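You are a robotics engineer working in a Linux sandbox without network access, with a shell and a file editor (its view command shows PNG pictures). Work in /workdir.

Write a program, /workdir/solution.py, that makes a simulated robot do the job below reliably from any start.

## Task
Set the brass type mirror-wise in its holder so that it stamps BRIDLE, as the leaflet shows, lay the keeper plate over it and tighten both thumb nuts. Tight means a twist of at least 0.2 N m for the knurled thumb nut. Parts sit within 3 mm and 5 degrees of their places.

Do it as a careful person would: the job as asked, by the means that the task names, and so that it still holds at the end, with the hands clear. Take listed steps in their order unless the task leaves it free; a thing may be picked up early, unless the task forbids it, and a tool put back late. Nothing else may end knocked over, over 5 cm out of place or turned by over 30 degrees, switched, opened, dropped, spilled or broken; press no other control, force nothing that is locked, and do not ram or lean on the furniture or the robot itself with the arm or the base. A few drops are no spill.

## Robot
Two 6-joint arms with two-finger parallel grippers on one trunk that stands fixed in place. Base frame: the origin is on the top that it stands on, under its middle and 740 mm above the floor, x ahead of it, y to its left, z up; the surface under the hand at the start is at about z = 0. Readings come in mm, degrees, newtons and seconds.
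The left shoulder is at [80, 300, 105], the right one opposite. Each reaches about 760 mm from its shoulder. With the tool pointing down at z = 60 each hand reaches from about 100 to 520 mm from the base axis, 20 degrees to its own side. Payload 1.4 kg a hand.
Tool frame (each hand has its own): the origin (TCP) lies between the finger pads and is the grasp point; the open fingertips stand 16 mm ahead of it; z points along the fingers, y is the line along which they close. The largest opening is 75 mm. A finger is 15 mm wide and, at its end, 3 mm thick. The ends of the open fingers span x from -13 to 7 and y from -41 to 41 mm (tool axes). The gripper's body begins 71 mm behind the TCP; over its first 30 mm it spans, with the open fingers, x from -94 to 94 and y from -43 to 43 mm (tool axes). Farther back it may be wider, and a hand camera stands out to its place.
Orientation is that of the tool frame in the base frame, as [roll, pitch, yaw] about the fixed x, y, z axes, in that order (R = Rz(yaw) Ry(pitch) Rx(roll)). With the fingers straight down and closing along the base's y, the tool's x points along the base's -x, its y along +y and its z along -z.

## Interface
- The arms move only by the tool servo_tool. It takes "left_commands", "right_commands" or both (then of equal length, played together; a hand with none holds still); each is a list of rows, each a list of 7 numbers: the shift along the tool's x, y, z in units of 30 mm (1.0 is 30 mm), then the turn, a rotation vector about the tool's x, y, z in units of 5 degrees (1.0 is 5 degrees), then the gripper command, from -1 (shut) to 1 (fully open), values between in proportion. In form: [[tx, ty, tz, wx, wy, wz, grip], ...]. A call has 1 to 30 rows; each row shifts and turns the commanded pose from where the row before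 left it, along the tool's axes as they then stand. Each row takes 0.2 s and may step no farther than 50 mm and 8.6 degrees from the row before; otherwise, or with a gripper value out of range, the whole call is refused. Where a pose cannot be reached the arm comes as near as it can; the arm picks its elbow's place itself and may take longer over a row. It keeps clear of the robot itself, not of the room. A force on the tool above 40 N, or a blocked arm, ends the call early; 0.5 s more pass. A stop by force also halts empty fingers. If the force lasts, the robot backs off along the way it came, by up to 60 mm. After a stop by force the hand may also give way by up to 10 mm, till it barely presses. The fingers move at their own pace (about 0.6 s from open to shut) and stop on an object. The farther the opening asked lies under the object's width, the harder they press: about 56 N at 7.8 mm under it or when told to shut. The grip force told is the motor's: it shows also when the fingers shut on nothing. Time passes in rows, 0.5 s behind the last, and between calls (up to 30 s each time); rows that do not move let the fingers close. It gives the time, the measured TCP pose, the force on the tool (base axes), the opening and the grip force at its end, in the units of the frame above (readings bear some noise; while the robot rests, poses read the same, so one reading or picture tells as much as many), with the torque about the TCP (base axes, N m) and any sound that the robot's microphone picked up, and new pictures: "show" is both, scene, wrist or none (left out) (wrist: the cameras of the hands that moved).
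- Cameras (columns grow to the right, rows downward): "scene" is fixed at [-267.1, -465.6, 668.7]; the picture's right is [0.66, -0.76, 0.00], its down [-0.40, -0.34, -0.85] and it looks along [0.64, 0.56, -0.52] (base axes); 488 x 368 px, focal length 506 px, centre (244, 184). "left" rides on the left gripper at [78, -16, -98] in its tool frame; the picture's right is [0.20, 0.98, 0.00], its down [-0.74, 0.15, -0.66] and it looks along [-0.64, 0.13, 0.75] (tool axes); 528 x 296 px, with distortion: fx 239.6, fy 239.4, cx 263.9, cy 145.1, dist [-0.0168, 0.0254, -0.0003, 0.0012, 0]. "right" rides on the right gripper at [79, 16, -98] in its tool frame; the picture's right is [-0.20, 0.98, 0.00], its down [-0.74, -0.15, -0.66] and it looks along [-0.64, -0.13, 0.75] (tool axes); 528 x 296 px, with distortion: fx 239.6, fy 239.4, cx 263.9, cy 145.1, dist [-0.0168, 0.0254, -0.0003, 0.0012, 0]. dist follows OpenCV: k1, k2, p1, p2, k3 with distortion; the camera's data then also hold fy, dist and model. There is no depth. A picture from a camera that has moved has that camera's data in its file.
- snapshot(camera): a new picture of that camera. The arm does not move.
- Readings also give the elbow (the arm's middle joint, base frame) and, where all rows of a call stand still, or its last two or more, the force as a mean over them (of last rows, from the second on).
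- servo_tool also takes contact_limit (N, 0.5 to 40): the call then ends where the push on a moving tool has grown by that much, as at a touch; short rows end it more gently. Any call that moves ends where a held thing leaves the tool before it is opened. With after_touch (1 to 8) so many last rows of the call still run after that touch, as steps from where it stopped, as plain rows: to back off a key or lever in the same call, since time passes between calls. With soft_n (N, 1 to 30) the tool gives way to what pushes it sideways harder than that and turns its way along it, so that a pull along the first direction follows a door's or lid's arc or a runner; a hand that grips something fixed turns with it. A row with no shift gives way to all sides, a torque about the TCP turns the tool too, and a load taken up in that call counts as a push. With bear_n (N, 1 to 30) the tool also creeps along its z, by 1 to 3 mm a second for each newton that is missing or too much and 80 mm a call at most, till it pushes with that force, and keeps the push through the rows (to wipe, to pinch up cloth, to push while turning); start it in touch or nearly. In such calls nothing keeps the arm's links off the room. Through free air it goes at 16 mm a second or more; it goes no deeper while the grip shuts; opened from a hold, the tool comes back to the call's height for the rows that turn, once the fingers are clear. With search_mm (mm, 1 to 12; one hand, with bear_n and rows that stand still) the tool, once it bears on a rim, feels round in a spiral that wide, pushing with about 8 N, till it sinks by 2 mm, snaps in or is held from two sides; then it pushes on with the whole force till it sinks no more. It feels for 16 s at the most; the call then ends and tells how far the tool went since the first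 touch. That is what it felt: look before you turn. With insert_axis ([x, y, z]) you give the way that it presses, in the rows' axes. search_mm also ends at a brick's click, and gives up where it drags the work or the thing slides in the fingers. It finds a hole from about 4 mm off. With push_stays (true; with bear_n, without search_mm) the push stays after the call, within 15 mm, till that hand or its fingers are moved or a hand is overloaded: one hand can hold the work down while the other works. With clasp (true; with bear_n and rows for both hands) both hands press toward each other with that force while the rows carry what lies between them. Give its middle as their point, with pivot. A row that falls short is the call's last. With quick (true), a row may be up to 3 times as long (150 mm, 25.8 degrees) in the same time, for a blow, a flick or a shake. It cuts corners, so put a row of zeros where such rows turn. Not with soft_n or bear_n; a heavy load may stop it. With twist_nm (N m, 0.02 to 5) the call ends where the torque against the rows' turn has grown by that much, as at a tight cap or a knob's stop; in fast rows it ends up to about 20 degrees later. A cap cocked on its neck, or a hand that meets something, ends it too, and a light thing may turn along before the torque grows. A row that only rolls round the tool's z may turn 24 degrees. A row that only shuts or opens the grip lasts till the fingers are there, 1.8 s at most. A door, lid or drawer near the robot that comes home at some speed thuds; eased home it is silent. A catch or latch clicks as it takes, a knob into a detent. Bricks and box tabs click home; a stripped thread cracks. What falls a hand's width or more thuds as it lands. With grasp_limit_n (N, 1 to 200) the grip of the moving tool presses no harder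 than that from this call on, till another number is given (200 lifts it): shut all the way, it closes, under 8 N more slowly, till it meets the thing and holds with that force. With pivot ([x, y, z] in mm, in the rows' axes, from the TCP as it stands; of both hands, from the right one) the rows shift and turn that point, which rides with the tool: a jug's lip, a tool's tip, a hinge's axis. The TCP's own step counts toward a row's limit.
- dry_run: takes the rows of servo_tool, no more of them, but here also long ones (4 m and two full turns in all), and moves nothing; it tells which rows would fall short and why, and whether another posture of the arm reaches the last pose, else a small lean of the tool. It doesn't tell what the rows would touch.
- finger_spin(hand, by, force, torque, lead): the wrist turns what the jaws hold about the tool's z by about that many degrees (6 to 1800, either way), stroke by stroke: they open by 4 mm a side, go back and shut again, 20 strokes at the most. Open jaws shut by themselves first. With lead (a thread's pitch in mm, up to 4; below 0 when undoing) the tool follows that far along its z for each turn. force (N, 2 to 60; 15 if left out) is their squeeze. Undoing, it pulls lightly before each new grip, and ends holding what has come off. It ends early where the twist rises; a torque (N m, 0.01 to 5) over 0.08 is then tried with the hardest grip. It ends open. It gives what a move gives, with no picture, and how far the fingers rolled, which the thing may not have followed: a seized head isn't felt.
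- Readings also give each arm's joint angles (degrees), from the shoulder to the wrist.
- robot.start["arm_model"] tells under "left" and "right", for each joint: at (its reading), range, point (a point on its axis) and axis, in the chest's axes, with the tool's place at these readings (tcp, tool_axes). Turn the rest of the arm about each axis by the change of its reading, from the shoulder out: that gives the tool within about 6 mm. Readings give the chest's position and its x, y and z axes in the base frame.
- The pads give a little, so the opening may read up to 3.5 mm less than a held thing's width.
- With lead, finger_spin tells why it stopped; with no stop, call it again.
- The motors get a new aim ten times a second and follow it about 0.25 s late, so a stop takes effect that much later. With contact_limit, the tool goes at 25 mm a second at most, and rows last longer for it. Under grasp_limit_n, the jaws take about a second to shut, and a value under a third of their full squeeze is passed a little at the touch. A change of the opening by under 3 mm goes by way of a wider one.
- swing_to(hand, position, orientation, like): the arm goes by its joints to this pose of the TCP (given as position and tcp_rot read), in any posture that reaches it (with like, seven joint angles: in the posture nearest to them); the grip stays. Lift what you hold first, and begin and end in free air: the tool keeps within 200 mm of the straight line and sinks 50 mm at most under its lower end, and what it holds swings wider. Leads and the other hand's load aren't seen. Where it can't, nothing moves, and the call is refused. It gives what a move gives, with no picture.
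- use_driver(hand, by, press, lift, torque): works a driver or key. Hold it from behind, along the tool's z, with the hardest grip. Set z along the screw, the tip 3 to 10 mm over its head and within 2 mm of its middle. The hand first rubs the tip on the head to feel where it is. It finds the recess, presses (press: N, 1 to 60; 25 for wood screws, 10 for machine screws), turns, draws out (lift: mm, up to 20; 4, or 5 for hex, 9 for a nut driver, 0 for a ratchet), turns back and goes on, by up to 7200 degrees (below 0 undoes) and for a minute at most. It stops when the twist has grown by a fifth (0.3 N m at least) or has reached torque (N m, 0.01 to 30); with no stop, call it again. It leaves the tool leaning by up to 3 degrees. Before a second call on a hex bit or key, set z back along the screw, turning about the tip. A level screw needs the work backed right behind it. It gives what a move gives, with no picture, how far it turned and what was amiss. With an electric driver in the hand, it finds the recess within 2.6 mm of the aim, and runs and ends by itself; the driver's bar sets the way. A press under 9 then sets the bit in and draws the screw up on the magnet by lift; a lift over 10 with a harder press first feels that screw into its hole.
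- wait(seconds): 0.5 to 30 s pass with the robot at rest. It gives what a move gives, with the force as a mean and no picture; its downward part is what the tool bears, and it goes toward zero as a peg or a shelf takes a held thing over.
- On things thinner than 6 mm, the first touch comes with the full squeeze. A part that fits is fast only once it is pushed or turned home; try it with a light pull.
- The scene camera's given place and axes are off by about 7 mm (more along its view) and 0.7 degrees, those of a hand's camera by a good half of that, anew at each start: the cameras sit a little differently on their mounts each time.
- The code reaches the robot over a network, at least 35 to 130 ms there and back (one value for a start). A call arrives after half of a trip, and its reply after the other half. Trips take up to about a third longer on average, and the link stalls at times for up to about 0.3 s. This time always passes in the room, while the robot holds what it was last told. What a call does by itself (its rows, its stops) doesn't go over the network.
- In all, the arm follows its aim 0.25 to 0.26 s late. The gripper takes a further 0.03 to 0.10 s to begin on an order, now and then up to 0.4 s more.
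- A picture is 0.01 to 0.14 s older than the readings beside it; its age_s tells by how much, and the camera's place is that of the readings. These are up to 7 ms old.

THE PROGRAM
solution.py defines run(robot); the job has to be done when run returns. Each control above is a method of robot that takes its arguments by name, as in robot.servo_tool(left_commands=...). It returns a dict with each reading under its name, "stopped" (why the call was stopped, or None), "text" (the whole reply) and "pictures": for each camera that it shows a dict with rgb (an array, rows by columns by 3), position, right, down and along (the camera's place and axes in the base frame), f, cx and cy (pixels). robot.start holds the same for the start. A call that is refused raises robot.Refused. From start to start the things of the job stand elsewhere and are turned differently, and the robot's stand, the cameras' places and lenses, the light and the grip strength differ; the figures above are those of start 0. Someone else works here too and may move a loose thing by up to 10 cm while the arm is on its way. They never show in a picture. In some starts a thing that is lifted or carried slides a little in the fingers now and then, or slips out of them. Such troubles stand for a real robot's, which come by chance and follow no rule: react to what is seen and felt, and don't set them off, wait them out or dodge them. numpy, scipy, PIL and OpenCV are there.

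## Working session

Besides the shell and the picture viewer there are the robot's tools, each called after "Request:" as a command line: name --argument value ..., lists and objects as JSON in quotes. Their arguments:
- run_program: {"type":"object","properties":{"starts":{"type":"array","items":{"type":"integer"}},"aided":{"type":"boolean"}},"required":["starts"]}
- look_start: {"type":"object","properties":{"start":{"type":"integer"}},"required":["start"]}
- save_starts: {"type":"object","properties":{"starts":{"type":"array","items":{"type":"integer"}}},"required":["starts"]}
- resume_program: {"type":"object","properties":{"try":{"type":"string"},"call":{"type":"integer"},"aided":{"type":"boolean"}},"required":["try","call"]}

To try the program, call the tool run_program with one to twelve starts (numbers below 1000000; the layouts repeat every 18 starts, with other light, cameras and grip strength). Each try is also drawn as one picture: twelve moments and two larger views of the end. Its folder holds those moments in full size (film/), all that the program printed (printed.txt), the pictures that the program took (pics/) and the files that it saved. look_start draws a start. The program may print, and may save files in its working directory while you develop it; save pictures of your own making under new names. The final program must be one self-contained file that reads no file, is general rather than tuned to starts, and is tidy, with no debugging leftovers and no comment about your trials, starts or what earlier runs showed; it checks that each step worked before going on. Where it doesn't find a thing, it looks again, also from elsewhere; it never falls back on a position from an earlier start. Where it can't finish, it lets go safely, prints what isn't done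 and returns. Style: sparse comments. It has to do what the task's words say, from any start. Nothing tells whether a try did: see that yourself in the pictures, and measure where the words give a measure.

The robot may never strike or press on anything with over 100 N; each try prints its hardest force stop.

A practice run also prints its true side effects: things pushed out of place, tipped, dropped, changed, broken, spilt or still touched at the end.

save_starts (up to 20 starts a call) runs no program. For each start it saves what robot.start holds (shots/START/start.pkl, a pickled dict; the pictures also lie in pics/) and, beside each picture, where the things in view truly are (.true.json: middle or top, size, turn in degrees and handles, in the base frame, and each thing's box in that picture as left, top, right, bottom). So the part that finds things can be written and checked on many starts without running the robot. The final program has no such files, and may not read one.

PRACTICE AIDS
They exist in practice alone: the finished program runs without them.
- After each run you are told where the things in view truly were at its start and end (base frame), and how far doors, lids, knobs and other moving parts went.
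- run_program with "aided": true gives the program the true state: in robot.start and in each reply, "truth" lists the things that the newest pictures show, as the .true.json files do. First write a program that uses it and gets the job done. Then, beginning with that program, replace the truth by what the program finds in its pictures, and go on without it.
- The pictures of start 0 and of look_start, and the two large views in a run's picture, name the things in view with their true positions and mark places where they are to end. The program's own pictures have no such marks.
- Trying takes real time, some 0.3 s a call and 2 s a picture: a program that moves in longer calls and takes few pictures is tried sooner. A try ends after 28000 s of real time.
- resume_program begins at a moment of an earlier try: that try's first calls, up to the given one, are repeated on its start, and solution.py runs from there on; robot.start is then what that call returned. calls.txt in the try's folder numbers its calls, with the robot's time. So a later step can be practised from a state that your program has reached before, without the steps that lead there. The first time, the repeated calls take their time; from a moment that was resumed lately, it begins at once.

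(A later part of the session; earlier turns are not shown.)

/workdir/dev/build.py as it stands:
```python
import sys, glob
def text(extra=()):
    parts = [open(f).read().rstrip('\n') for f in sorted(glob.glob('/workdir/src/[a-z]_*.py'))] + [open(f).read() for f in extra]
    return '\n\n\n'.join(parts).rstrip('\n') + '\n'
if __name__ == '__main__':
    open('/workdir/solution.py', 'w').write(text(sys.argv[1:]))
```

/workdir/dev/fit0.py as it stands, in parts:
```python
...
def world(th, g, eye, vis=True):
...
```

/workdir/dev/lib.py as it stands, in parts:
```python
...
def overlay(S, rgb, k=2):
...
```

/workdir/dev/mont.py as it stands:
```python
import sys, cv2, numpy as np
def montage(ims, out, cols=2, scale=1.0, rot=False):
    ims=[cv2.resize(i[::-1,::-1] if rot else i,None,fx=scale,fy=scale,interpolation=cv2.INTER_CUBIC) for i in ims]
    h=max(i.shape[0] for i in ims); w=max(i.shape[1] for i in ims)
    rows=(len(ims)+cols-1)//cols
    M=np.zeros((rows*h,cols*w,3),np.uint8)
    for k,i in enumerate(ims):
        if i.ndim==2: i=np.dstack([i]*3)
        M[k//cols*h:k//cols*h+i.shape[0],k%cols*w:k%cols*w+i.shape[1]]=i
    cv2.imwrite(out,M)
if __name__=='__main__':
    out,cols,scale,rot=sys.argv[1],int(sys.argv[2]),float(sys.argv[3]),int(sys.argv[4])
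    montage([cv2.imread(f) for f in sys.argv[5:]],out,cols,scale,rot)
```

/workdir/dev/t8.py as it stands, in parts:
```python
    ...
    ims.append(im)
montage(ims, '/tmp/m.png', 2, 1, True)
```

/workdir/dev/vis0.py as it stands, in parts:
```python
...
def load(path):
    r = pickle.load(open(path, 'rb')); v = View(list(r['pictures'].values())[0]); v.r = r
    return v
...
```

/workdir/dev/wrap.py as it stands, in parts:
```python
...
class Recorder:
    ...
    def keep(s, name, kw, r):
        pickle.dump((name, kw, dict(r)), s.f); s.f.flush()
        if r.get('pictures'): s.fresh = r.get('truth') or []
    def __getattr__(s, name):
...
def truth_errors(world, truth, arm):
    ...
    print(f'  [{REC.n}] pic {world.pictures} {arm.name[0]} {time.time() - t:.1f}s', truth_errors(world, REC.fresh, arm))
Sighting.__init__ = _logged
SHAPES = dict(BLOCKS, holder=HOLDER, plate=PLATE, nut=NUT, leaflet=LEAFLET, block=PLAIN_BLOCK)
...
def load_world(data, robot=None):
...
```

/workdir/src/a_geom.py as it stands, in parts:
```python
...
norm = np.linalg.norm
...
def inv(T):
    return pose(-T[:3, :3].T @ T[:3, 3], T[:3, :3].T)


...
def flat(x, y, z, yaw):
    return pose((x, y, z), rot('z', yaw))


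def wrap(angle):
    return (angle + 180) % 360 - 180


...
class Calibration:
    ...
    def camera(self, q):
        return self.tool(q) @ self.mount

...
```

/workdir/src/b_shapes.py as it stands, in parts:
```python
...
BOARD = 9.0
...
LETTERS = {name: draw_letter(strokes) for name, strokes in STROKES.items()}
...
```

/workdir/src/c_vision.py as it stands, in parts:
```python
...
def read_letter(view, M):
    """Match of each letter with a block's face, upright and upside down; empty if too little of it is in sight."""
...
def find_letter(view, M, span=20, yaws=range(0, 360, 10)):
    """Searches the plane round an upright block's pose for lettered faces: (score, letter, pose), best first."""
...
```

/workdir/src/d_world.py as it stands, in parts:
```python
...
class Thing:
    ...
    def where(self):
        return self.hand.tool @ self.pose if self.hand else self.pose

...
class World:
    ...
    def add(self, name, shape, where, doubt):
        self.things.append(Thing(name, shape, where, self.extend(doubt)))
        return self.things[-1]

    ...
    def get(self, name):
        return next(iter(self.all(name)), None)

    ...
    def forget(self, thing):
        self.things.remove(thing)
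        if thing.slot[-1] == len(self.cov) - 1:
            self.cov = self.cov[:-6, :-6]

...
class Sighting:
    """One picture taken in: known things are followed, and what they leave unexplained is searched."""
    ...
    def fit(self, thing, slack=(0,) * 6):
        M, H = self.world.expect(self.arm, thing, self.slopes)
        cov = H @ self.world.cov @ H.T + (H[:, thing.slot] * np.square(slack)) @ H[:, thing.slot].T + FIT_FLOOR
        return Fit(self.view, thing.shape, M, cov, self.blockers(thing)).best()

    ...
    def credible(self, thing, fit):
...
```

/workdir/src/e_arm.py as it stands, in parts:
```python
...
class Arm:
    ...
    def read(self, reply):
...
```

Request:
run_program --starts '[0,1]' --aided true

```text
start 0: the program ran to its end; ended at 98 s after 45 calls; force stops 0; side effects: none; picture: runs/006_start0/film.png
truly, at the start (base frame, mm): brass letter b block middle [238.0, 26.0, 26.0], turned 53.0 degrees; brass letter r block middle [501.0, 318.0, 26.0], turned -38.0 degrees; brass letter i block middle [412.0, -124.0, 26.0], turned 80.0 degrees; brass letter d block middle [439.0, 458.0, 26.0], turned -64.0 degrees; brass letter l block middle [352.0, 51.0, 26.0], turned 85.0 degrees; brass letter e block middle [355.0, 187.0, 26.0], turned 27.0 degrees; slotted keeper plate middle [285.0, 185.0, 23.0], turned -90.0 degrees; knurled thumb nut middle [478.0, 207.0, 15.0], turned -5.0 degrees; knurled thumb nut middle [438.0, -254.0, 15.0], turned 26.0 degrees; brass letter t block middle [410.0, 370.0, 26.0], turned -97.0 degrees; steel type holder middle [415.0, 135.0, 28.0], turned -90.0 degrees; brass type work board middle [450.0, 135.0, 10.0], turned -90.0 degrees; brass letter h block middle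 [270.0, -170.0, 26.0], turned -84.0 degrees; brass letter p block middle [270.0, 440.0, 26.0], turned -95.0 degrees; brass type leaflet middle [629.0, 135.0, 142.0], turned -90.0 degrees
truly, at the end (base frame, mm): brass letter b block middle [238.0, 26.0, 26.0], turned 53.0 degrees; brass letter r block middle [501.0, 318.0, 26.0], turned -38.0 degrees; brass letter i block middle [412.0, -124.0, 26.0], turned 80.0 degrees; brass letter l block middle [352.0, 51.0, 26.0], turned 85.0 degrees; brass letter e block middle [355.0, 187.0, 26.0], turned 27.0 degrees; slotted keeper plate middle [285.0, 185.0, 23.0], turned -90.0 degrees; knurled thumb nut middle [478.0, 207.0, 15.0], turned -5.0 degrees; knurled thumb nut middle [438.0, -254.0, 15.0], turned 26.0 degrees; brass letter h block middle [270.0, -170.0, 26.0], turned -84.0 degrees; steel type holder middle [415.0, 135.0, 28.0], turned -90.0 degrees; brass type work board middle [450.0, 135.0, 10.0], turned -90.0 degrees; brass type leaflet middle [629.0, 135.0, 142.0], turned -90.0 degrees
 holder 2.4,-0.9,-0.4,0 | leaflet@541,129,-89 | E 2.0,-0.4,-0.1,0 | L 3.9,-1.3,-0.1,0 hints [('block', [407.0, 367.0])]
  [19] pic 10 l 0.4s plate 1.6,-1.0,-0.5,0 | D 2.9,0.6,-0.1,-0 | T 2.3,-0.6,-0.1,0 hints [('block', [497.0, 325.0]), ('nut', [417.0, 593.0])]
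  [21] pic 11 l 0.1s plate 1.5,-1.0,-0.5,0 | I 2.0,-1.7,-0.1,0 hints [('block', [497.0, 325.0]), ('nut', [417.0, 593.0]), ('nut', [471.0, 24.0])]
  [24] pic 12 r 0.2s H -4.7,-0.8,-0.1,1 | nut -2.1,2.5,-0.2,0 hints [('block', [497.0, 325.0]), ('nut', [417.0, 593.0]), ('nut', [471.0, 24.0])]
  [27] pic 13 l 0.2s holder 2.6,-0.9,-0.4,-0 | leaflet@540,130,-90 | E 2.3,-0.8,-0.1,-0 | R 3.8,0.4,-0.1,0 | nut 3.4,-0.7,-0.2,0 hints [('nut', [417.0, 593.0]), ('nut', [471.0, 24.0])]
  [29] pic 14 l 0.2s D 2.6,0.5,-0.1,0 | P 1.7,0.1,-0.1,0 hints [('nut', [417.0, 593.0]), ('nut', [471.0, 24.0])]
  [31] pic 15 l 0.2s plate 1.0,-0.1,-0.5,-0 | H -1.7,-1.2,-0.1,-0 hints [('nut', [417.0, 593.0]), ('nut', [471.0, 24.0])]
  [33] pic 16 l 0.1s P 2.4,0.6,-0.0,-0 hints [('nut', [417.0, 593.0]), ('nut', [471.0, 24.0])]
  [36] pic 17 r 0.1s nut -0.7,1.5,-0.2,0 hints [('nut', [417.0, 593.0]), ('nut', [471.0, 24.0])]
  [38] pic 18 r 0.2s plate 1.3,-0.1,-0.6,-0 | holder 2.0,-0.8,-0.5,-0 | L 1.4,-0.6,-0.0,-0 | nut 2.8,-0.6,-0.2,0 | B 0.7,-0.2,-0.1,0 hints [('nut', [417.0, 593.0]), ('nut', [471.0, 24.0])]
  [41] pic 19 l 0.0s  hints [('nut', [417.0, 593.0]), ('nut', [471.0, 24.0])]
  [43] pic 20 l 0.2s holder 1.9,-0.7,-0.5,-0 | leaflet@538,129,-90 | I! hints [('nut', [471.0, 24.0]), ('block', [414.0, -118.0])]
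  [45] pic 21 l 0.1s I 0.8,-1.3,-0.1,-0 | H -0.6,-1.0,-0.1,-0 hints [('block', [414.0, -118.0])]
== checkpoint 45 
missing [] unseen 51
left [ 0.35  0.73  0.15  2.49  0.08 -2.1   2.1   0.32  2.17 -0.02 -1.15  0.26 -0.   -0.92 -0.74 -0.72 -0.08  1.95 -0.36  0.09  0.17 -0.22 -0.76  0.06  0.13 -0.02  0.06]
right [-0.32  0.12 -0.69 -0.92 -1.1   0.12  0.05 -1.15  0.81 -0.42 -0.02  0.08  0.04 -0.33  0.05  1.68 -2.5   0.03 -0.09  0.06  0.04  0.    0.    0.   -0.    0.    0.  ]
plate [286.  185.   18.4] -90.4; holder [416.5 134.1   9. ] -90.2; leaflet [537.4 128.9   9.7] -90.2; E [356.3 186.7   9. ] 26.6; L [352.8  50.4   9. ] 84.7; D [442.4 458.4   9. ] -63.9; T [412.6 369.8   9. ] -97.2; I [ 412.8 -125.3    9. ] 79.9; H [ 269.4 -171.     9. ] 95.6; nut [ 437.1 -254.7    9. ] 0.0; R [504.3 317.8   9. ] -38.2; nut [480.3 206.1   9. ] 0.0; P [272.7 440.8   9.1] -95.4; B [238.2  25.9   9. ] 52.9; calls 45 real 88s of which robot 78s

start 1: the program ran to its end; ended at 148 s after 68 calls; force stops 0; side effects: none; picture: runs/006_start1/film.png
truly, at the start (base frame, mm): brass letter b block middle [438.0, -191.0, 26.0], turned -152.0 degrees; brass letter i block middle [469.0, -106.0, 26.0], turned 14.0 degrees; brass letter d block middle [208.0, 394.0, 26.0], turned -121.0 degrees; brass letter l block middle [342.0, -144.0, 26.0], turned -163.0 degrees; brass letter e block middle [494.0, 256.0, 26.0], turned 88.0 degrees; slotted keeper plate middle [285.0, 185.0, 23.0], turned -90.0 degrees; knurled thumb nut middle [481.0, 148.0, 15.0], turned -114.0 degrees; knurled thumb nut middle [310.0, 26.0, 15.0], turned -30.0 degrees; brass letter t block middle [410.0, 370.0, 26.0], turned -97.0 degrees; steel type holder middle [415.0, 135.0, 28.0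], turned -90.0 degrees; brass type work board middle [450.0, 135.0, 10.0], turned -90.0 degrees; brass letter p block middle [270.0, 440.0, 26.0], turned -95.0 degrees; brass type leaflet middle [629.0, 135.0, 142.0], turned -90.0 degrees; coiled belt strap middle [697.0, 276.0, 446.0], turned -113.0 degrees
truly, at the end (base frame, mm): brass letter b block middle [438.0, -191.0, 26.0], turned -152.0 degrees; brass letter r block middle [509.0, 447.0, 26.0], turned -116.0 degrees; brass letter i block middle [469.0, -106.0, 26.0], turned 14.0 degrees; brass letter d block middle [208.0, 394.0, 26.0], turned -121.0 degrees; brass letter l block middle [342.0, -144.0, 26.0], turned -163.0 degrees; brass letter e block middle [494.0, 256.0, 26.0], turned 88.0 degrees; slotted keeper plate middle [285.0, 185.0, 23.0], turned -90.0 degrees; knurled thumb nut middle [481.0, 148.0, 15.0], turned -114.0 degrees; knurled thumb nut middle [310.0, 26.0, 15.0], turned -30.0 degrees; brass letter p block middle [270.0, 440.0, 26.0], turned -95.0 degrees; steel type holder middle [415.0, 135.0, 28.0], turned -90.0 degrees; brass letter t block middle [410.0, 370.0, 26.0], turned -97.0 degrees; brass type work board middle [450.0, 135.0, 10.0], turned -90.0 degrees; brass type leaflet middle [629.0, 135.0, 142.0], turned -90.0 degrees; brass letter h block middle [270.0, -170.0, 26.0], turned -84.0 degrees
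, 338.0]), ('nut', [166.0, 59.0]), ('block', [432.0, -190.0])]
  [53] pic 25 l 0.1s D -2.4,2.8,-0.0,1 | B! | P -2.0,2.6,-0.1,-0 hints [('nut', [94.0, 382.0]), ('nut', [414.0, 614.0]), ('block', [463.0, -106.0]), ('nut', [116.0, -356.0]), ('nut', [481.0, 400.0]), ('nut', [390.0, -328.0]), ('nut', [249.0, 338.0]), ('nut', [166.0, 59.0]), ('block', [432.0, -190.0])]
  [55] pic 26 l 0.0s B! hints [('nut', [414.0, 614.0]), ('block', [463.0, -106.0]), ('nut', [116.0, -356.0]), ('nut', [481.0, 400.0]), ('nut', [390.0, -328.0]), ('nut', [249.0, 338.0]), ('nut', [166.0, 59.0]), ('block', [432.0, -190.0])]
  [57] pic 27 l 0.1s plate -3.6,2.1,-0.4,-0 | leaflet@530,135,-90 | B! | nut -4.3,1.6,-0.2,0 | I -5.0,0.5,-0.1,-0 hints [('nut', [116.0, -356.0]), ('nut', [481.0, 400.0]), ('nut', [390.0, -328.0]), ('nut', [249.0, 338.0]), ('nut', [166.0, 59.0]), ('block', [432.0, -190.0])]
  [60] pic 28 r 0.0s B! hints [('nut', [116.0, -356.0]), ('nut', [481.0, 400.0]), ('nut', [390.0, -328.0]), ('nut', [249.0, 338.0]), ('nut', [166.0, 59.0]), ('block', [432.0, -190.0])]
  [63] pic 29 l 0.1s leaflet@530,135,-90 | R -1.2,1.3,-0.1,-1 | B! hints [('nut', [481.0, 400.0]), ('nut', [390.0, -328.0]), ('nut', [249.0, 338.0]), ('nut', [166.0, 59.0]), ('block', [432.0, -190.0])]
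  [66] pic 30 r 0.2s leaflet@530,135,-90 | L -4.7,0.2,-0.2,-1 | B -3.8,0.3,-0.1,0 | I -4.4,0.5,-0.1,-0 hints [('nut', [390.0, -328.0]), ('nut', [249.0, 338.0]), ('nut', [166.0, 59.0]), ('block', [432.0, -190.0])]
  [68] pic 31 r 0.2s plate -3.6,2.0,-0.5,-0 | T -1.8,1.6,-0.1,-1 | P -2.1,2.6,-0.1,-1 hints [('nut', [249.0, 338.0]), ('nut', [166.0, 59.0]), ('block', [432.0, -190.0])]
== checkpoint 68 
missing [] unseen 3
left [ 0.26  0.54 -0.13 -1.45 -0.43  4.6  -1.7   0.68  0.81  0.11 -0.56  0.28  0.13 -0.67 -0.88 -3.48 -0.93  2.42  0.1  -0.16 -0.26  0.    0.19 -0.05 -0.05 -0.01 -0.  ]
right [-0.4   0.41  0.41  0.58 -0.49 -2.07 -4.64 -0.88  1.62 -0.23 -0.62  1.09 -0.04 -0.27 -0.87  2.24 -1.72  4.82 -0.35  0.32  0.14 -0.08 -0.07  0.03  0.05 -0.04 -0.04]
plate [281.4 187.   18.5] -90.4; holder [411.4 136.1   8.9] -90.4; leaflet [529.8 135.5  10.5] -90.4; R [507.7 448.3   9. ] -116.6; D [205.5 396.7   9.1] -120.4; T [408.2 371.6   9. ] -97.6; H [ 264.8 -169.7    9. ] -84.4; L [ 337.3 -143.9    9. ] -163.8; B [ 434.3 -190.7    9. ] -151.9; P [267.9 442.6   9. ] -95.5; E [491.5 256.7   8.8] 87.2; nut [477.8 148.8   9. ] 0.0; nut [305.8  27.5   9. ] 0.0; I [ 464.6 -105.6    9. ] 13.8; calls 68 real 134s of which robot 120s
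```

```bash
cd /workdir/dev; cat > rp.py <<'EOF'
"""rp.py run cols scale pics... : re-runs the sightings from their saved states and draws them"""
from lib import *
exec(open('/workdir/dev/wrap.py').read().replace('Sighting.__init__ = _logged', ''), vars(sol))
def records(path):
    out = []
    with open(path, 'rb') as f:
        while True:
            try: out.append(pickle.load(f))
            except Exception: return out
def redo(rec):
    n, data, name, pic, truth = rec; w = sol.load_world(data); arm = next(a for a in w.arms if a.name == name)
    return Sighting(w, arm, pic)
def rundir(r):
    import glob; return glob.glob(f'/workdir/runs/*{r}')[-1] if not os.path.isdir(r) else r
if __name__ == '__main__':
    R = records(rundir(sys.argv[1]) + '/sight.pkl'); ims = []; k = float(sys.argv[3])
    first = pickle.loads(R[0][1])['world']['pictures']
    ids = [i for a in sys.argv[4:] for i in (range(int(a.split('-')[0]), int(a.split('-')[-1]) + 1))] or range(first + 1, first + len(R) + 1)
    for i in ids:
        rec = R[i - 1 - first]; S = redo(rec); im = overlay(S, rec[3]['rgb'], k) if k > 0 else np.ascontiguousarray(cv2.resize(rec[3]['rgb'], None, fx=-k, fy=-k, interpolation=cv2.INTER_CUBIC)[::-1, ::-1, ::-1])
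        cv2.putText(im, f'{i} [{rec[0]}]', (4, 14), 0, .5, (0, 255, 255), 1); ims.append(im)
        print(i, sol.truth_errors(S.world, rec[4], S.arm)[:230])
    montage(ims, '/tmp/m.png', int(sys.argv[2]))
EOF
python3 rp.py 006_start1 4 0.9 1-28 | cut -c1-150
```

```text
1 
2 
3 plate -11.9,10.6,-0.5,-5
4 plate -4.7,4.1,-0.5,-1
5 plate -5.1,4.3,-0.5,-1
6 plate -5.0,4.1,-0.5,-1
7 plate -5.2,3.4,-0.5,-1
8 plate -5.0,3.2,-0.5,-1
9 plate -4.0,2.8,-0.4,-0 | holder -4.5,1.7,-0.6,0 | leaflet@530,135,-90 hints [('block', [402.0, 369.0]), ('nut', [307.0, 27.0])]
10 plate -3.5,2.2,-0.4,-0 | R -2.0,0.9,-0.1,-1 | D -3.0,3.2,-0.1,1 | T -2.1,1.6,-0.1,-0 hints [('nut', [307.0, 27.0]), ('block', [264.0, 436.0]), ('nu
11 plate -3.7,2.2,-0.5,-0 | H -5.6,-0.5,-0.1,-0 | L -5.1,-0.4,-0.1,-1 hints [('nut', [307.0, 27.0]), ('block', [264.0, 436.0]), ('nut', [94.0, 382.0])
12 holder -4.1,1.6,-0.6,0 | B -3.3,-0.2,-0.1,-0 hints [('nut', [307.0, 27.0]), ('block', [264.0, 436.0]), ('nut', [94.0, 382.0]), ('nut', [414.0, 614.
13 B -3.0,-0.2,-0.1,0 hints [('nut', [307.0, 27.0]), ('block', [264.0, 436.0]), ('nut', [94.0, 382.0]), ('nut', [414.0, 614.0]), ('block', [463.0, -10
14 P -0.6,2.9,-0.1,-1 hints [('nut', [307.0, 27.0]), ('nut', [94.0, 382.0]), ('nut', [414.0, 614.0]), ('block', [463.0, -106.0]), ('nut', [478.0, 151.
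15 plate -3.4,2.0,-0.4,-0 | holder -3.6,1.3,-0.7,-0 | leaflet@530,136,-90 | E -2.6,0.7,-0.1,-1 hints [('nut', [307.0, 27.0]), ('nut', [94.0, 382.0]), 
16  hints [('nut', [307.0, 27.0]), ('nut', [94.0, 382.0]), ('nut', [414.0, 614.0]), ('block', [463.0, -106.0]), ('nut', [478.0, 151.0]), ('nut', [116.
17 R -1.2,1.6,-0.1,-1 | T -1.6,1.8,-0.1,-1 | P -1.7,2.9,-0.1,-0 hints [('nut', [307.0, 27.0]), ('nut', [94.0, 382.0]), ('nut', [414.0, 614.0]), ('bloc
18 leaflet@530,136,-90 | B -3.1,-0.1,-0.1,0 hints [('nut', [307.0, 27.0]), ('nut', [94.0, 382.0]), ('nut', [414.0, 614.0]), ('block', [463.0, -106.0])
19 holder -3.8,1.4,-0.7,-0 | leaflet@530,135,-90 | nut -2.9,1.5,-0.2,0 hints [('nut', [307.0, 27.0]), ('nut', [94.0, 382.0]), ('nut', [414.0, 614.0]),
20 D -2.8,3.2,-0.1,1 hints [('nut', [307.0, 27.0]), ('nut', [94.0, 382.0]), ('nut', [414.0, 614.0]), ('block', [463.0, -106.0]), ('nut', [116.0, -356.
21 plate -3.4,2.2,-0.5,-0 | holder -3.8,1.4,-0.6,-0 | T -1.7,1.8,-0.1,-1 | E -2.8,0.7,-0.2,-1 hints [('nut', [307.0, 27.0]), ('nut', [94.0, 382.0]), (
22 holder -3.7,1.4,-0.6,-0 | leaflet@530,136,-90 | E -2.6,1.0,-0.3,-1 | nut -3.2,1.2,-0.2,0 hints [('nut', [307.0, 27.0]), ('nut', [94.0, 382.0]), ('n
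23 plate -3.4,2.1,-0.5,-0 | H -5.3,-0.2,-0.1,-0 | L -4.7,-0.4,-0.1,-1 hints [('nut', [307.0, 27.0]), ('nut', [94.0, 382.0]), ('nut', [414.0, 614.0]), 
24 plate -3.6,2.1,-0.5,-0 | holder -3.7,1.2,-0.6,-0 | leaflet@530,136,-90 | L -4.5,0.1,-0.1,-1 | B! | nut -4.3,1.5,-0.2,0 hints [('nut', [94.0, 382.0]
25 D -2.4,2.8,-0.0,1 | B! | P -2.0,2.6,-0.1,-0 hints [('nut', [94.0, 382.0]), ('nut', [414.0, 614.0]), ('block', [463.0, -106.0]), ('nut', [116.0, -35
26 B! hints [('nut', [414.0, 614.0]), ('block', [463.0, -106.0]), ('nut', [116.0, -356.0]), ('nut', [481.0, 400.0]), ('nut', [390.0, -328.0]), ('nut',
27 plate -3.6,2.1,-0.4,-0 | leaflet@530,135,-90 | B! | nut -4.3,1.6,-0.2,0 | I -5.0,0.5,-0.1,-0 hints [('nut', [116.0, -356.0]), ('nut', [481.0, 400.0
28 B! hints [('nut', [116.0, -356.0]), ('nut', [481.0, 400.0]), ('nut', [390.0, -328.0]), ('nut', [249.0, 338.0]), ('nut', [166.0, 59.0]), ('block', [
```

View /tmp/m.png

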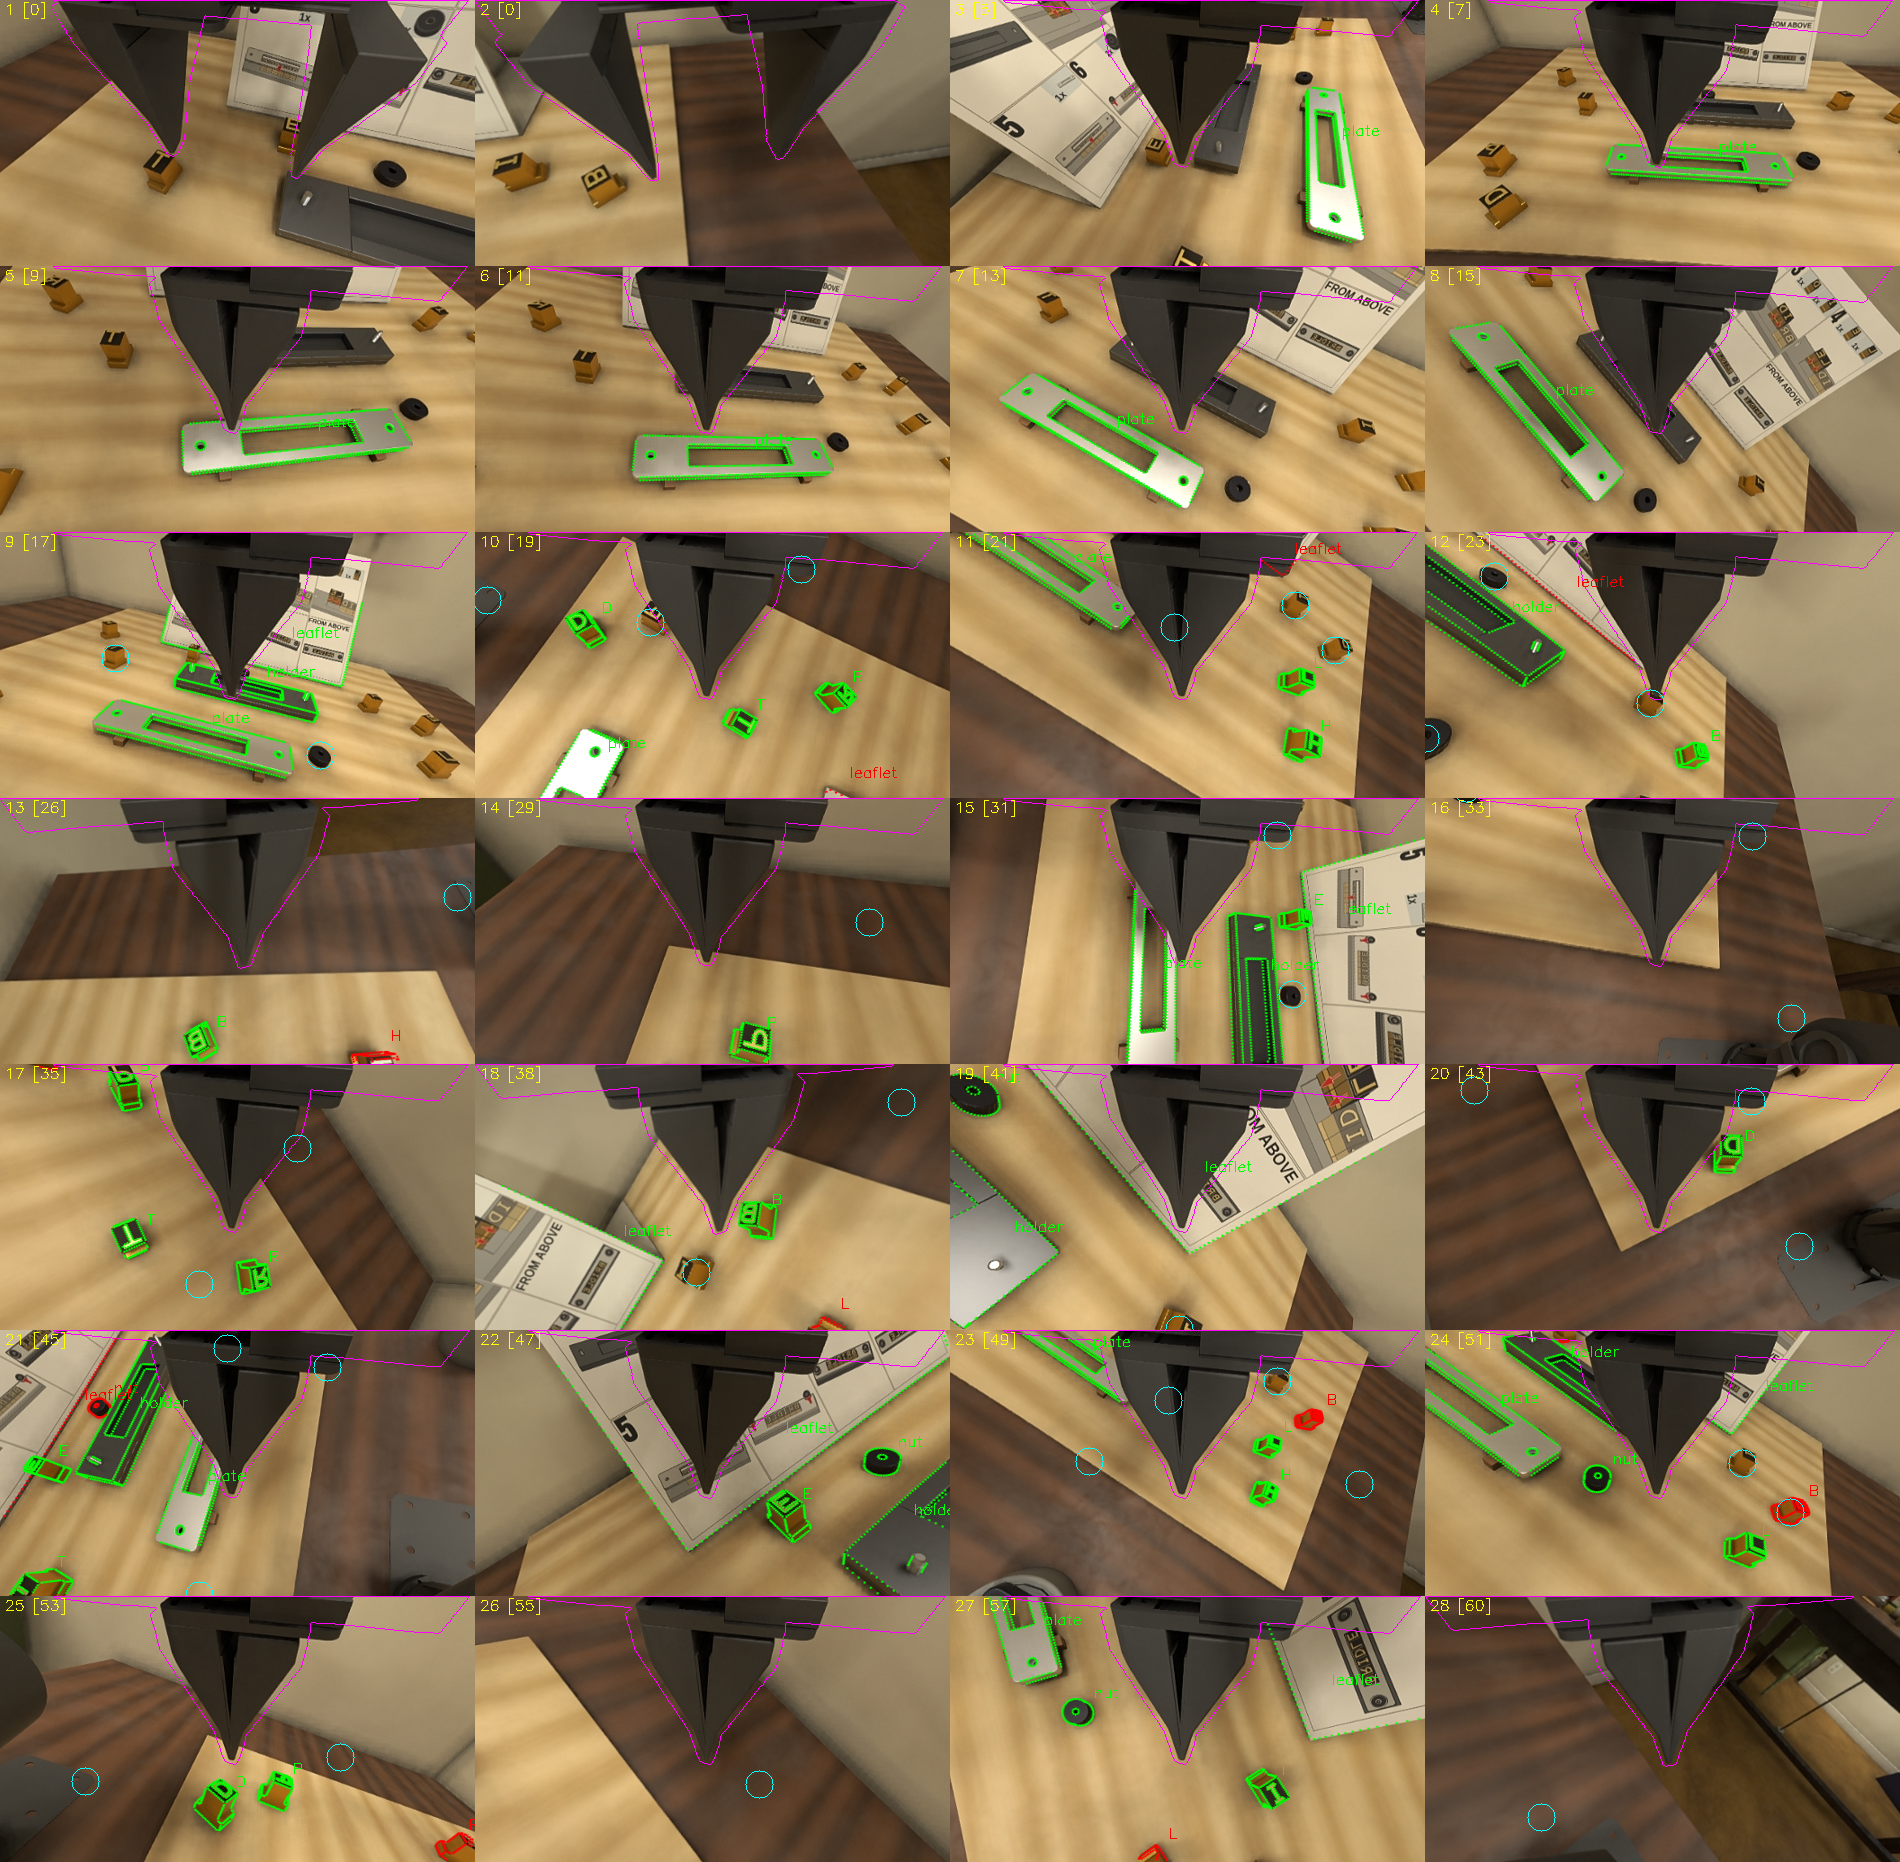

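```bash
cd /workdir/dev; cat > t9.py <<'EOF'
from rp import *
tn = Sighting.try_new
def try_new(self, name, shape, where, doubt):
    th = self.world.add(name, shape, where, doubt); f = self.fit(th); self.world.forget(th)
    print('   try', name, where[:2, 3].round(), f'd={norm(f.M[:3,3]):.0f} sup={f.support:.2f} n={f.count}', self.credible(th, f))
    return tn(self, name, shape, where, doubt)
Sighting.try_new = try_new
fu = Sighting.find_upright
def find_upright(self, spot, d):
    found = find_letter(self.view, inv(self.arm.camera) @ flat(*spot[:2], BOARD, 0))
    r = fu(self, spot, d)
    if not r: print('   upright', spot[:2].round(), round(d), 'elev', round(np.degrees(np.arcsin((self.arm.camera[2, 3] - 43) / d))), [(f[1], round(f[0], 2)) for f in found[:3]])
    return r
Sighting.find_upright = find_upright
sp = Sighting.spots
def spots(self, mask, h):
    for s in sp(self, mask, h):
        if h < BOARD + 10 and 150 < s[2] < 1500: print('   spot', s[0][:2].round(), round(s[1]), round(s[2]))
        yield s
Sighting.spots = spots
for r in sys.argv[1:]:
    for i, rec in enumerate(records(rundir(r) + '/sight.pkl')):
        print(i + 1); redo(rec)
EOF
python3 t9.py 006_start0 006_start1 | tr '\n' ' ' | sed 's/ \([0-9]\+\)    /\n\1 /g' | cut -c1-420
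```

```text
1 2
3 try holder [295. 180.] d=350 sup=0.47 n=453 True    try plate [298. 182.] d=343 sup=0.95 n=425 True
4 try holder [285. 182.] d=258 sup=0.25 n=317 False
5 try holder [288. 182.] d=268 sup=0.25 n=392 False
6 try holder [288. 182.] d=270 sup=0.29 n=381 False 7
8 try holder [288. 185.] d=299 sup=0.25 n=400 False
9 try holder [418. 132.] d=383 sup=0.83 n=344 True    try leaflet [542. 128.] d=490 sup=0.88 n=94 True    try E [357. 187.] d=336 sup=0.87 n=170 True    upright [407. 367.] 423 elev 25 [('L', 0.7), ('T', 0.58), ('P', 0.53)]    try L [356.  50.] d=349 sup=0.82 n=148 True
10 try D [442. 459.] d=298 sup=0.89 n=161 True    upright [497. 325.] 285 elev 52 [('L', 0.62), ('P', 0.48), ('T', 0.46)]    try T [412. 369.] d=267 sup=0.90 n=130 True    spot [ 94. 373.] 361
1131 spot [417. 593.] 361
556 try nut [417. 593.] d=365 sup=0.15 n=64 False
11 try I [ 414. -126.] d=315 sup=0.87 n=145 True    spot [471.  24.] 322 310
12 try H [ 265. -170.] d=291 sup=0.85 n=155 True    spot [ 437. -252.] 294
437 try nut [ 437. -252.] d=298 sup=0.87 n=64 True
13 try R [505. 318.] d=332 sup=0.87 n=160 True    spot [483. 207.] 273
344 try nut [483. 207.] d=277 sup=0.91 n=64 True
14 try P [272. 440.] d=224 sup=0.92 n=112 True
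15 spot [333. -58.] 323 403 16 17
18 try B [239.  26.] d=292 sup=0.89 n=158 True 19
20 upright [ 414. -118.] 329 elev 23 [('L', 0.71), ('E', 0.59), ('P', 0.57)] 21 1 2
3 try holder [270. 192.] d=338 sup=0.48 n=452 True    try plate [272. 195.] d=332 sup=0.91 n=425 True
4 try holder [282. 190.] d=295 sup=0.43 n=393 False
5 try holder [280. 192.] d=241 sup=0.34 n=353 False
6 try holder [280. 192.] d=266 sup=0.38 n=429 False
7 try holder [280. 190.] d=270 sup=0.39 n=411 False
8 try holder [282. 188.] d=288 sup=0.30 n=395 False
9 try holder [410. 132.] d=384 sup=0.76 n=356 True    try leaflet [530. 138.] d=485 sup=0.88 n=99 True    upright [402. 369.] 424 elev 25 [('L', 0.69), ('I', 0.59), ('T', 0.56)]    spot [307.  27.] 325 279
10 try R [507. 448.] d=320 sup=0.85 n=163 True    try D [205. 397.] d=299 sup=0.85 n=160 True    upright [264. 436.] 272 elev 55 [('L', 0.66), ('P', 0.59), ('I', 0.56)]    try T [408. 372.] d=265 sup=0.90 n=130 True    spot [ 94. 382.] 359
643 try nut [ 94. 382.] d=369 sup=0.23 n=46 False    spot [414. 614.] 373
618 try nut [414. 614.] d=376 sup=0.20 n=64 False
11 try H [ 264. -171.] d=302 sup=0.81 n=163 True    try L [ 337. -144.] d=324 sup=0.88 n=149 True    upright [ 432. -192.] 398 elev 28 [('L', 0.66), ('I', 0.66), ('T', 0.59)]    upright [ 463. -106.] 388 elev 29 [('L', 0.68), ('T', 0.54), ('P', 0.53)]
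12 try B [ 435. -191.] d=321 sup=0.89 n=167 True    upright [ 456. -103.] 295 elev 38 [('L', 0.63), ('P', 0.53), ('I', 0.52)]    spot [311.  25.] 229
224 spot [478. 151.] 366 266
13 spot [ 116. -356.] 396
743 try nut [ 116. -356.] d=401 sup=0.04 n=61 False
14 try P [269. 443.] d=215 sup=0.86 n=142 True
15 try E [492. 257.] d=364 sup=0.84 n=164 True    spot [481. 400.] 409
695 try nut [481. 400.] d=421 sup=0.38 n=58 False    spot [479. 148.] 342 297
16 spot [ 390. -328.] 409
757 try nut [ 390. -328.] d=412 sup=0.21 n=64 False 17
18 upright [ 461. -109.] 241 elev 41 [('I', 0.8), ('T', 0.68), ('L', 0.62)]
19 upright [464. -95.] 229 elev 49 [('L', 0.62), ('P', 0.55), ('T', 0.48)]    spot [478. 152.] 248
453 try nut [478. 152.] d=253 sup=0.85 n=51 True
20 spot [249. 338.] 281 293
21 spot [166.  59.] 314
378 try nut [166.  59.] d=323 sup=0.45 n=46 False 22 23
24 upright [ 432. -190.] 341 elev 30 [('I', 0.67), ('L', 0.66), ('T', 0.6)]    upright [ 462. -105.] 336 elev 31 [('L', 0.73), ('T', 0.63), ('P', 0.56)]    spot [306.  28.] 237
392 try nut [306.  28.] d=243 sup=0.89 n=64 True 25 26
27 try I [ 464. -106.] d=246 sup=0.89 n=145 True 28 29 30
31 spot [503. 333.] 361 448 
```

```bash
cd /workdir/dev; cat > t10.py <<'EOF'
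from rp import *
rows = []
ac = Sighting.accept
def accept(self, th, fit):
    if th.name in LETTERS:
        s = read_letter(self.view, fit.M); d = norm(fit.M[:3, 3]); el = np.degrees(np.arcsin((inv(fit.M)[2, 3] - 33) / d))
        if s:
            riv = max((v, k) for k, v in s.items() if k[0] != th.name); rows.append((s[th.name, 0], th.name, round(d), round(el), f'sup {fit.support:.2f} flip {s[th.name, 180]:.2f} rival {riv[1][0]} {riv[0]:.2f}'))
    ac(self, th, fit)
Sighting.accept = accept
for r in sys.argv[1:]:
    for i, rec in enumerate(records(rundir(r) + '/sight.pkl')): redo(rec)
for r in sorted(rows)[:int(os.environ.get('N', 70))]: print('%.2f' % r[0], *r[1:])
EOF
python3 t10.py 006_start0 006_start1
```

```text
0.53 P 307 25 sup 0.79 flip 0.05 rival H 0.50
0.55 T 315 25 sup 0.77 flip 0.10 rival L 0.42
0.55 P 265 29 sup 0.85 flip -0.02 rival H 0.46
0.58 R 266 29 sup 0.84 flip -0.07 rival P 0.48
0.58 I 351 31 sup 0.76 flip 0.58 rival T 0.53
0.67 B 290 39 sup 0.80 flip 0.23 rival D 0.53
0.73 B 321 35 sup 0.89 flip 0.39 rival E 0.57
0.75 R 332 29 sup 0.87 flip -0.11 rival P 0.63
0.75 D 220 36 sup 0.83 flip 0.38 rival B 0.44
0.78 L 324 36 sup 0.88 flip -0.18 rival E 0.47
0.81 I 241 34 sup 0.90 flip 0.81 rival T 0.66
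0.83 E 385 29 sup 0.84 flip 0.36 rival L 0.59
0.83 H 302 39 sup 0.81 flip 0.83 rival P 0.38
0.85 E 364 34 sup 0.84 flip 0.36 rival L 0.58
0.85 H 313 39 sup 0.87 flip 0.86 rival P 0.41
0.86 H 230 36 sup 0.81 flip 0.86 rival P 0.44
0.86 L 381 44 sup 0.87 flip -0.25 rival E 0.47
0.89 L 272 39 sup 0.91 flip -0.21 rival E 0.54
0.89 T 330 35 sup 0.84 flip 0.41 rival I 0.69
0.90 R 320 45 sup 0.85 flip -0.01 rival P 0.68
0.91 E 336 33 sup 0.87 flip 0.40 rival L 0.67
0.91 B 223 46 sup 0.80 flip 0.43 rival D 0.67
0.92 L 284 40 sup 0.83 flip -0.08 rival E 0.40
0.94 H 355 48 sup 0.81 flip 0.94 rival P 0.49
0.95 L 349 31 sup 0.82 flip -0.17 rival E 0.58
0.95 B 292 48 sup 0.89 flip 0.51 rival E 0.69
0.96 E 216 44 sup 0.79 flip 0.49 rival B 0.65
0.96 I 315 44 sup 0.87 flip 0.96 rival T 0.72
0.97 E 208 51 sup 0.92 flip 0.49 rival B 0.67
0.97 R 254 51 sup 0.86 flip 0.08 rival P 0.78
0.98 L 282 51 sup 0.84 flip -0.19 rival E 0.64
0.98 D 299 49 sup 0.85 flip 0.46 rival B 0.71
0.98 P 202 51 sup 0.88 flip -0.01 rival R 0.80
0.98 P 224 49 sup 0.92 flip -0.02 rival R 0.80
0.98 B 271 58 sup 0.74 flip 0.54 rival D 0.73
0.98 D 226 49 sup 0.85 flip 0.44 rival B 0.71
0.98 D 298 49 sup 0.89 flip 0.45 rival B 0.69
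0.98 D 247 50 sup 0.91 flip 0.44 rival B 0.69
0.98 P 215 54 sup 0.86 flip 0.00 rival R 0.80
0.99 H 291 58 sup 0.85 flip 0.98 rival P 0.55
0.99 T 232 58 sup 0.87 flip 0.45 rival I 0.75
0.99 T 267 58 sup 0.90 flip 0.48 rival I 0.77
0.99 I 246 53 sup 0.89 flip 0.99 rival T 0.77
1.00 T 265 58 sup 0.90 flip 0.47 rival I 0.77
```

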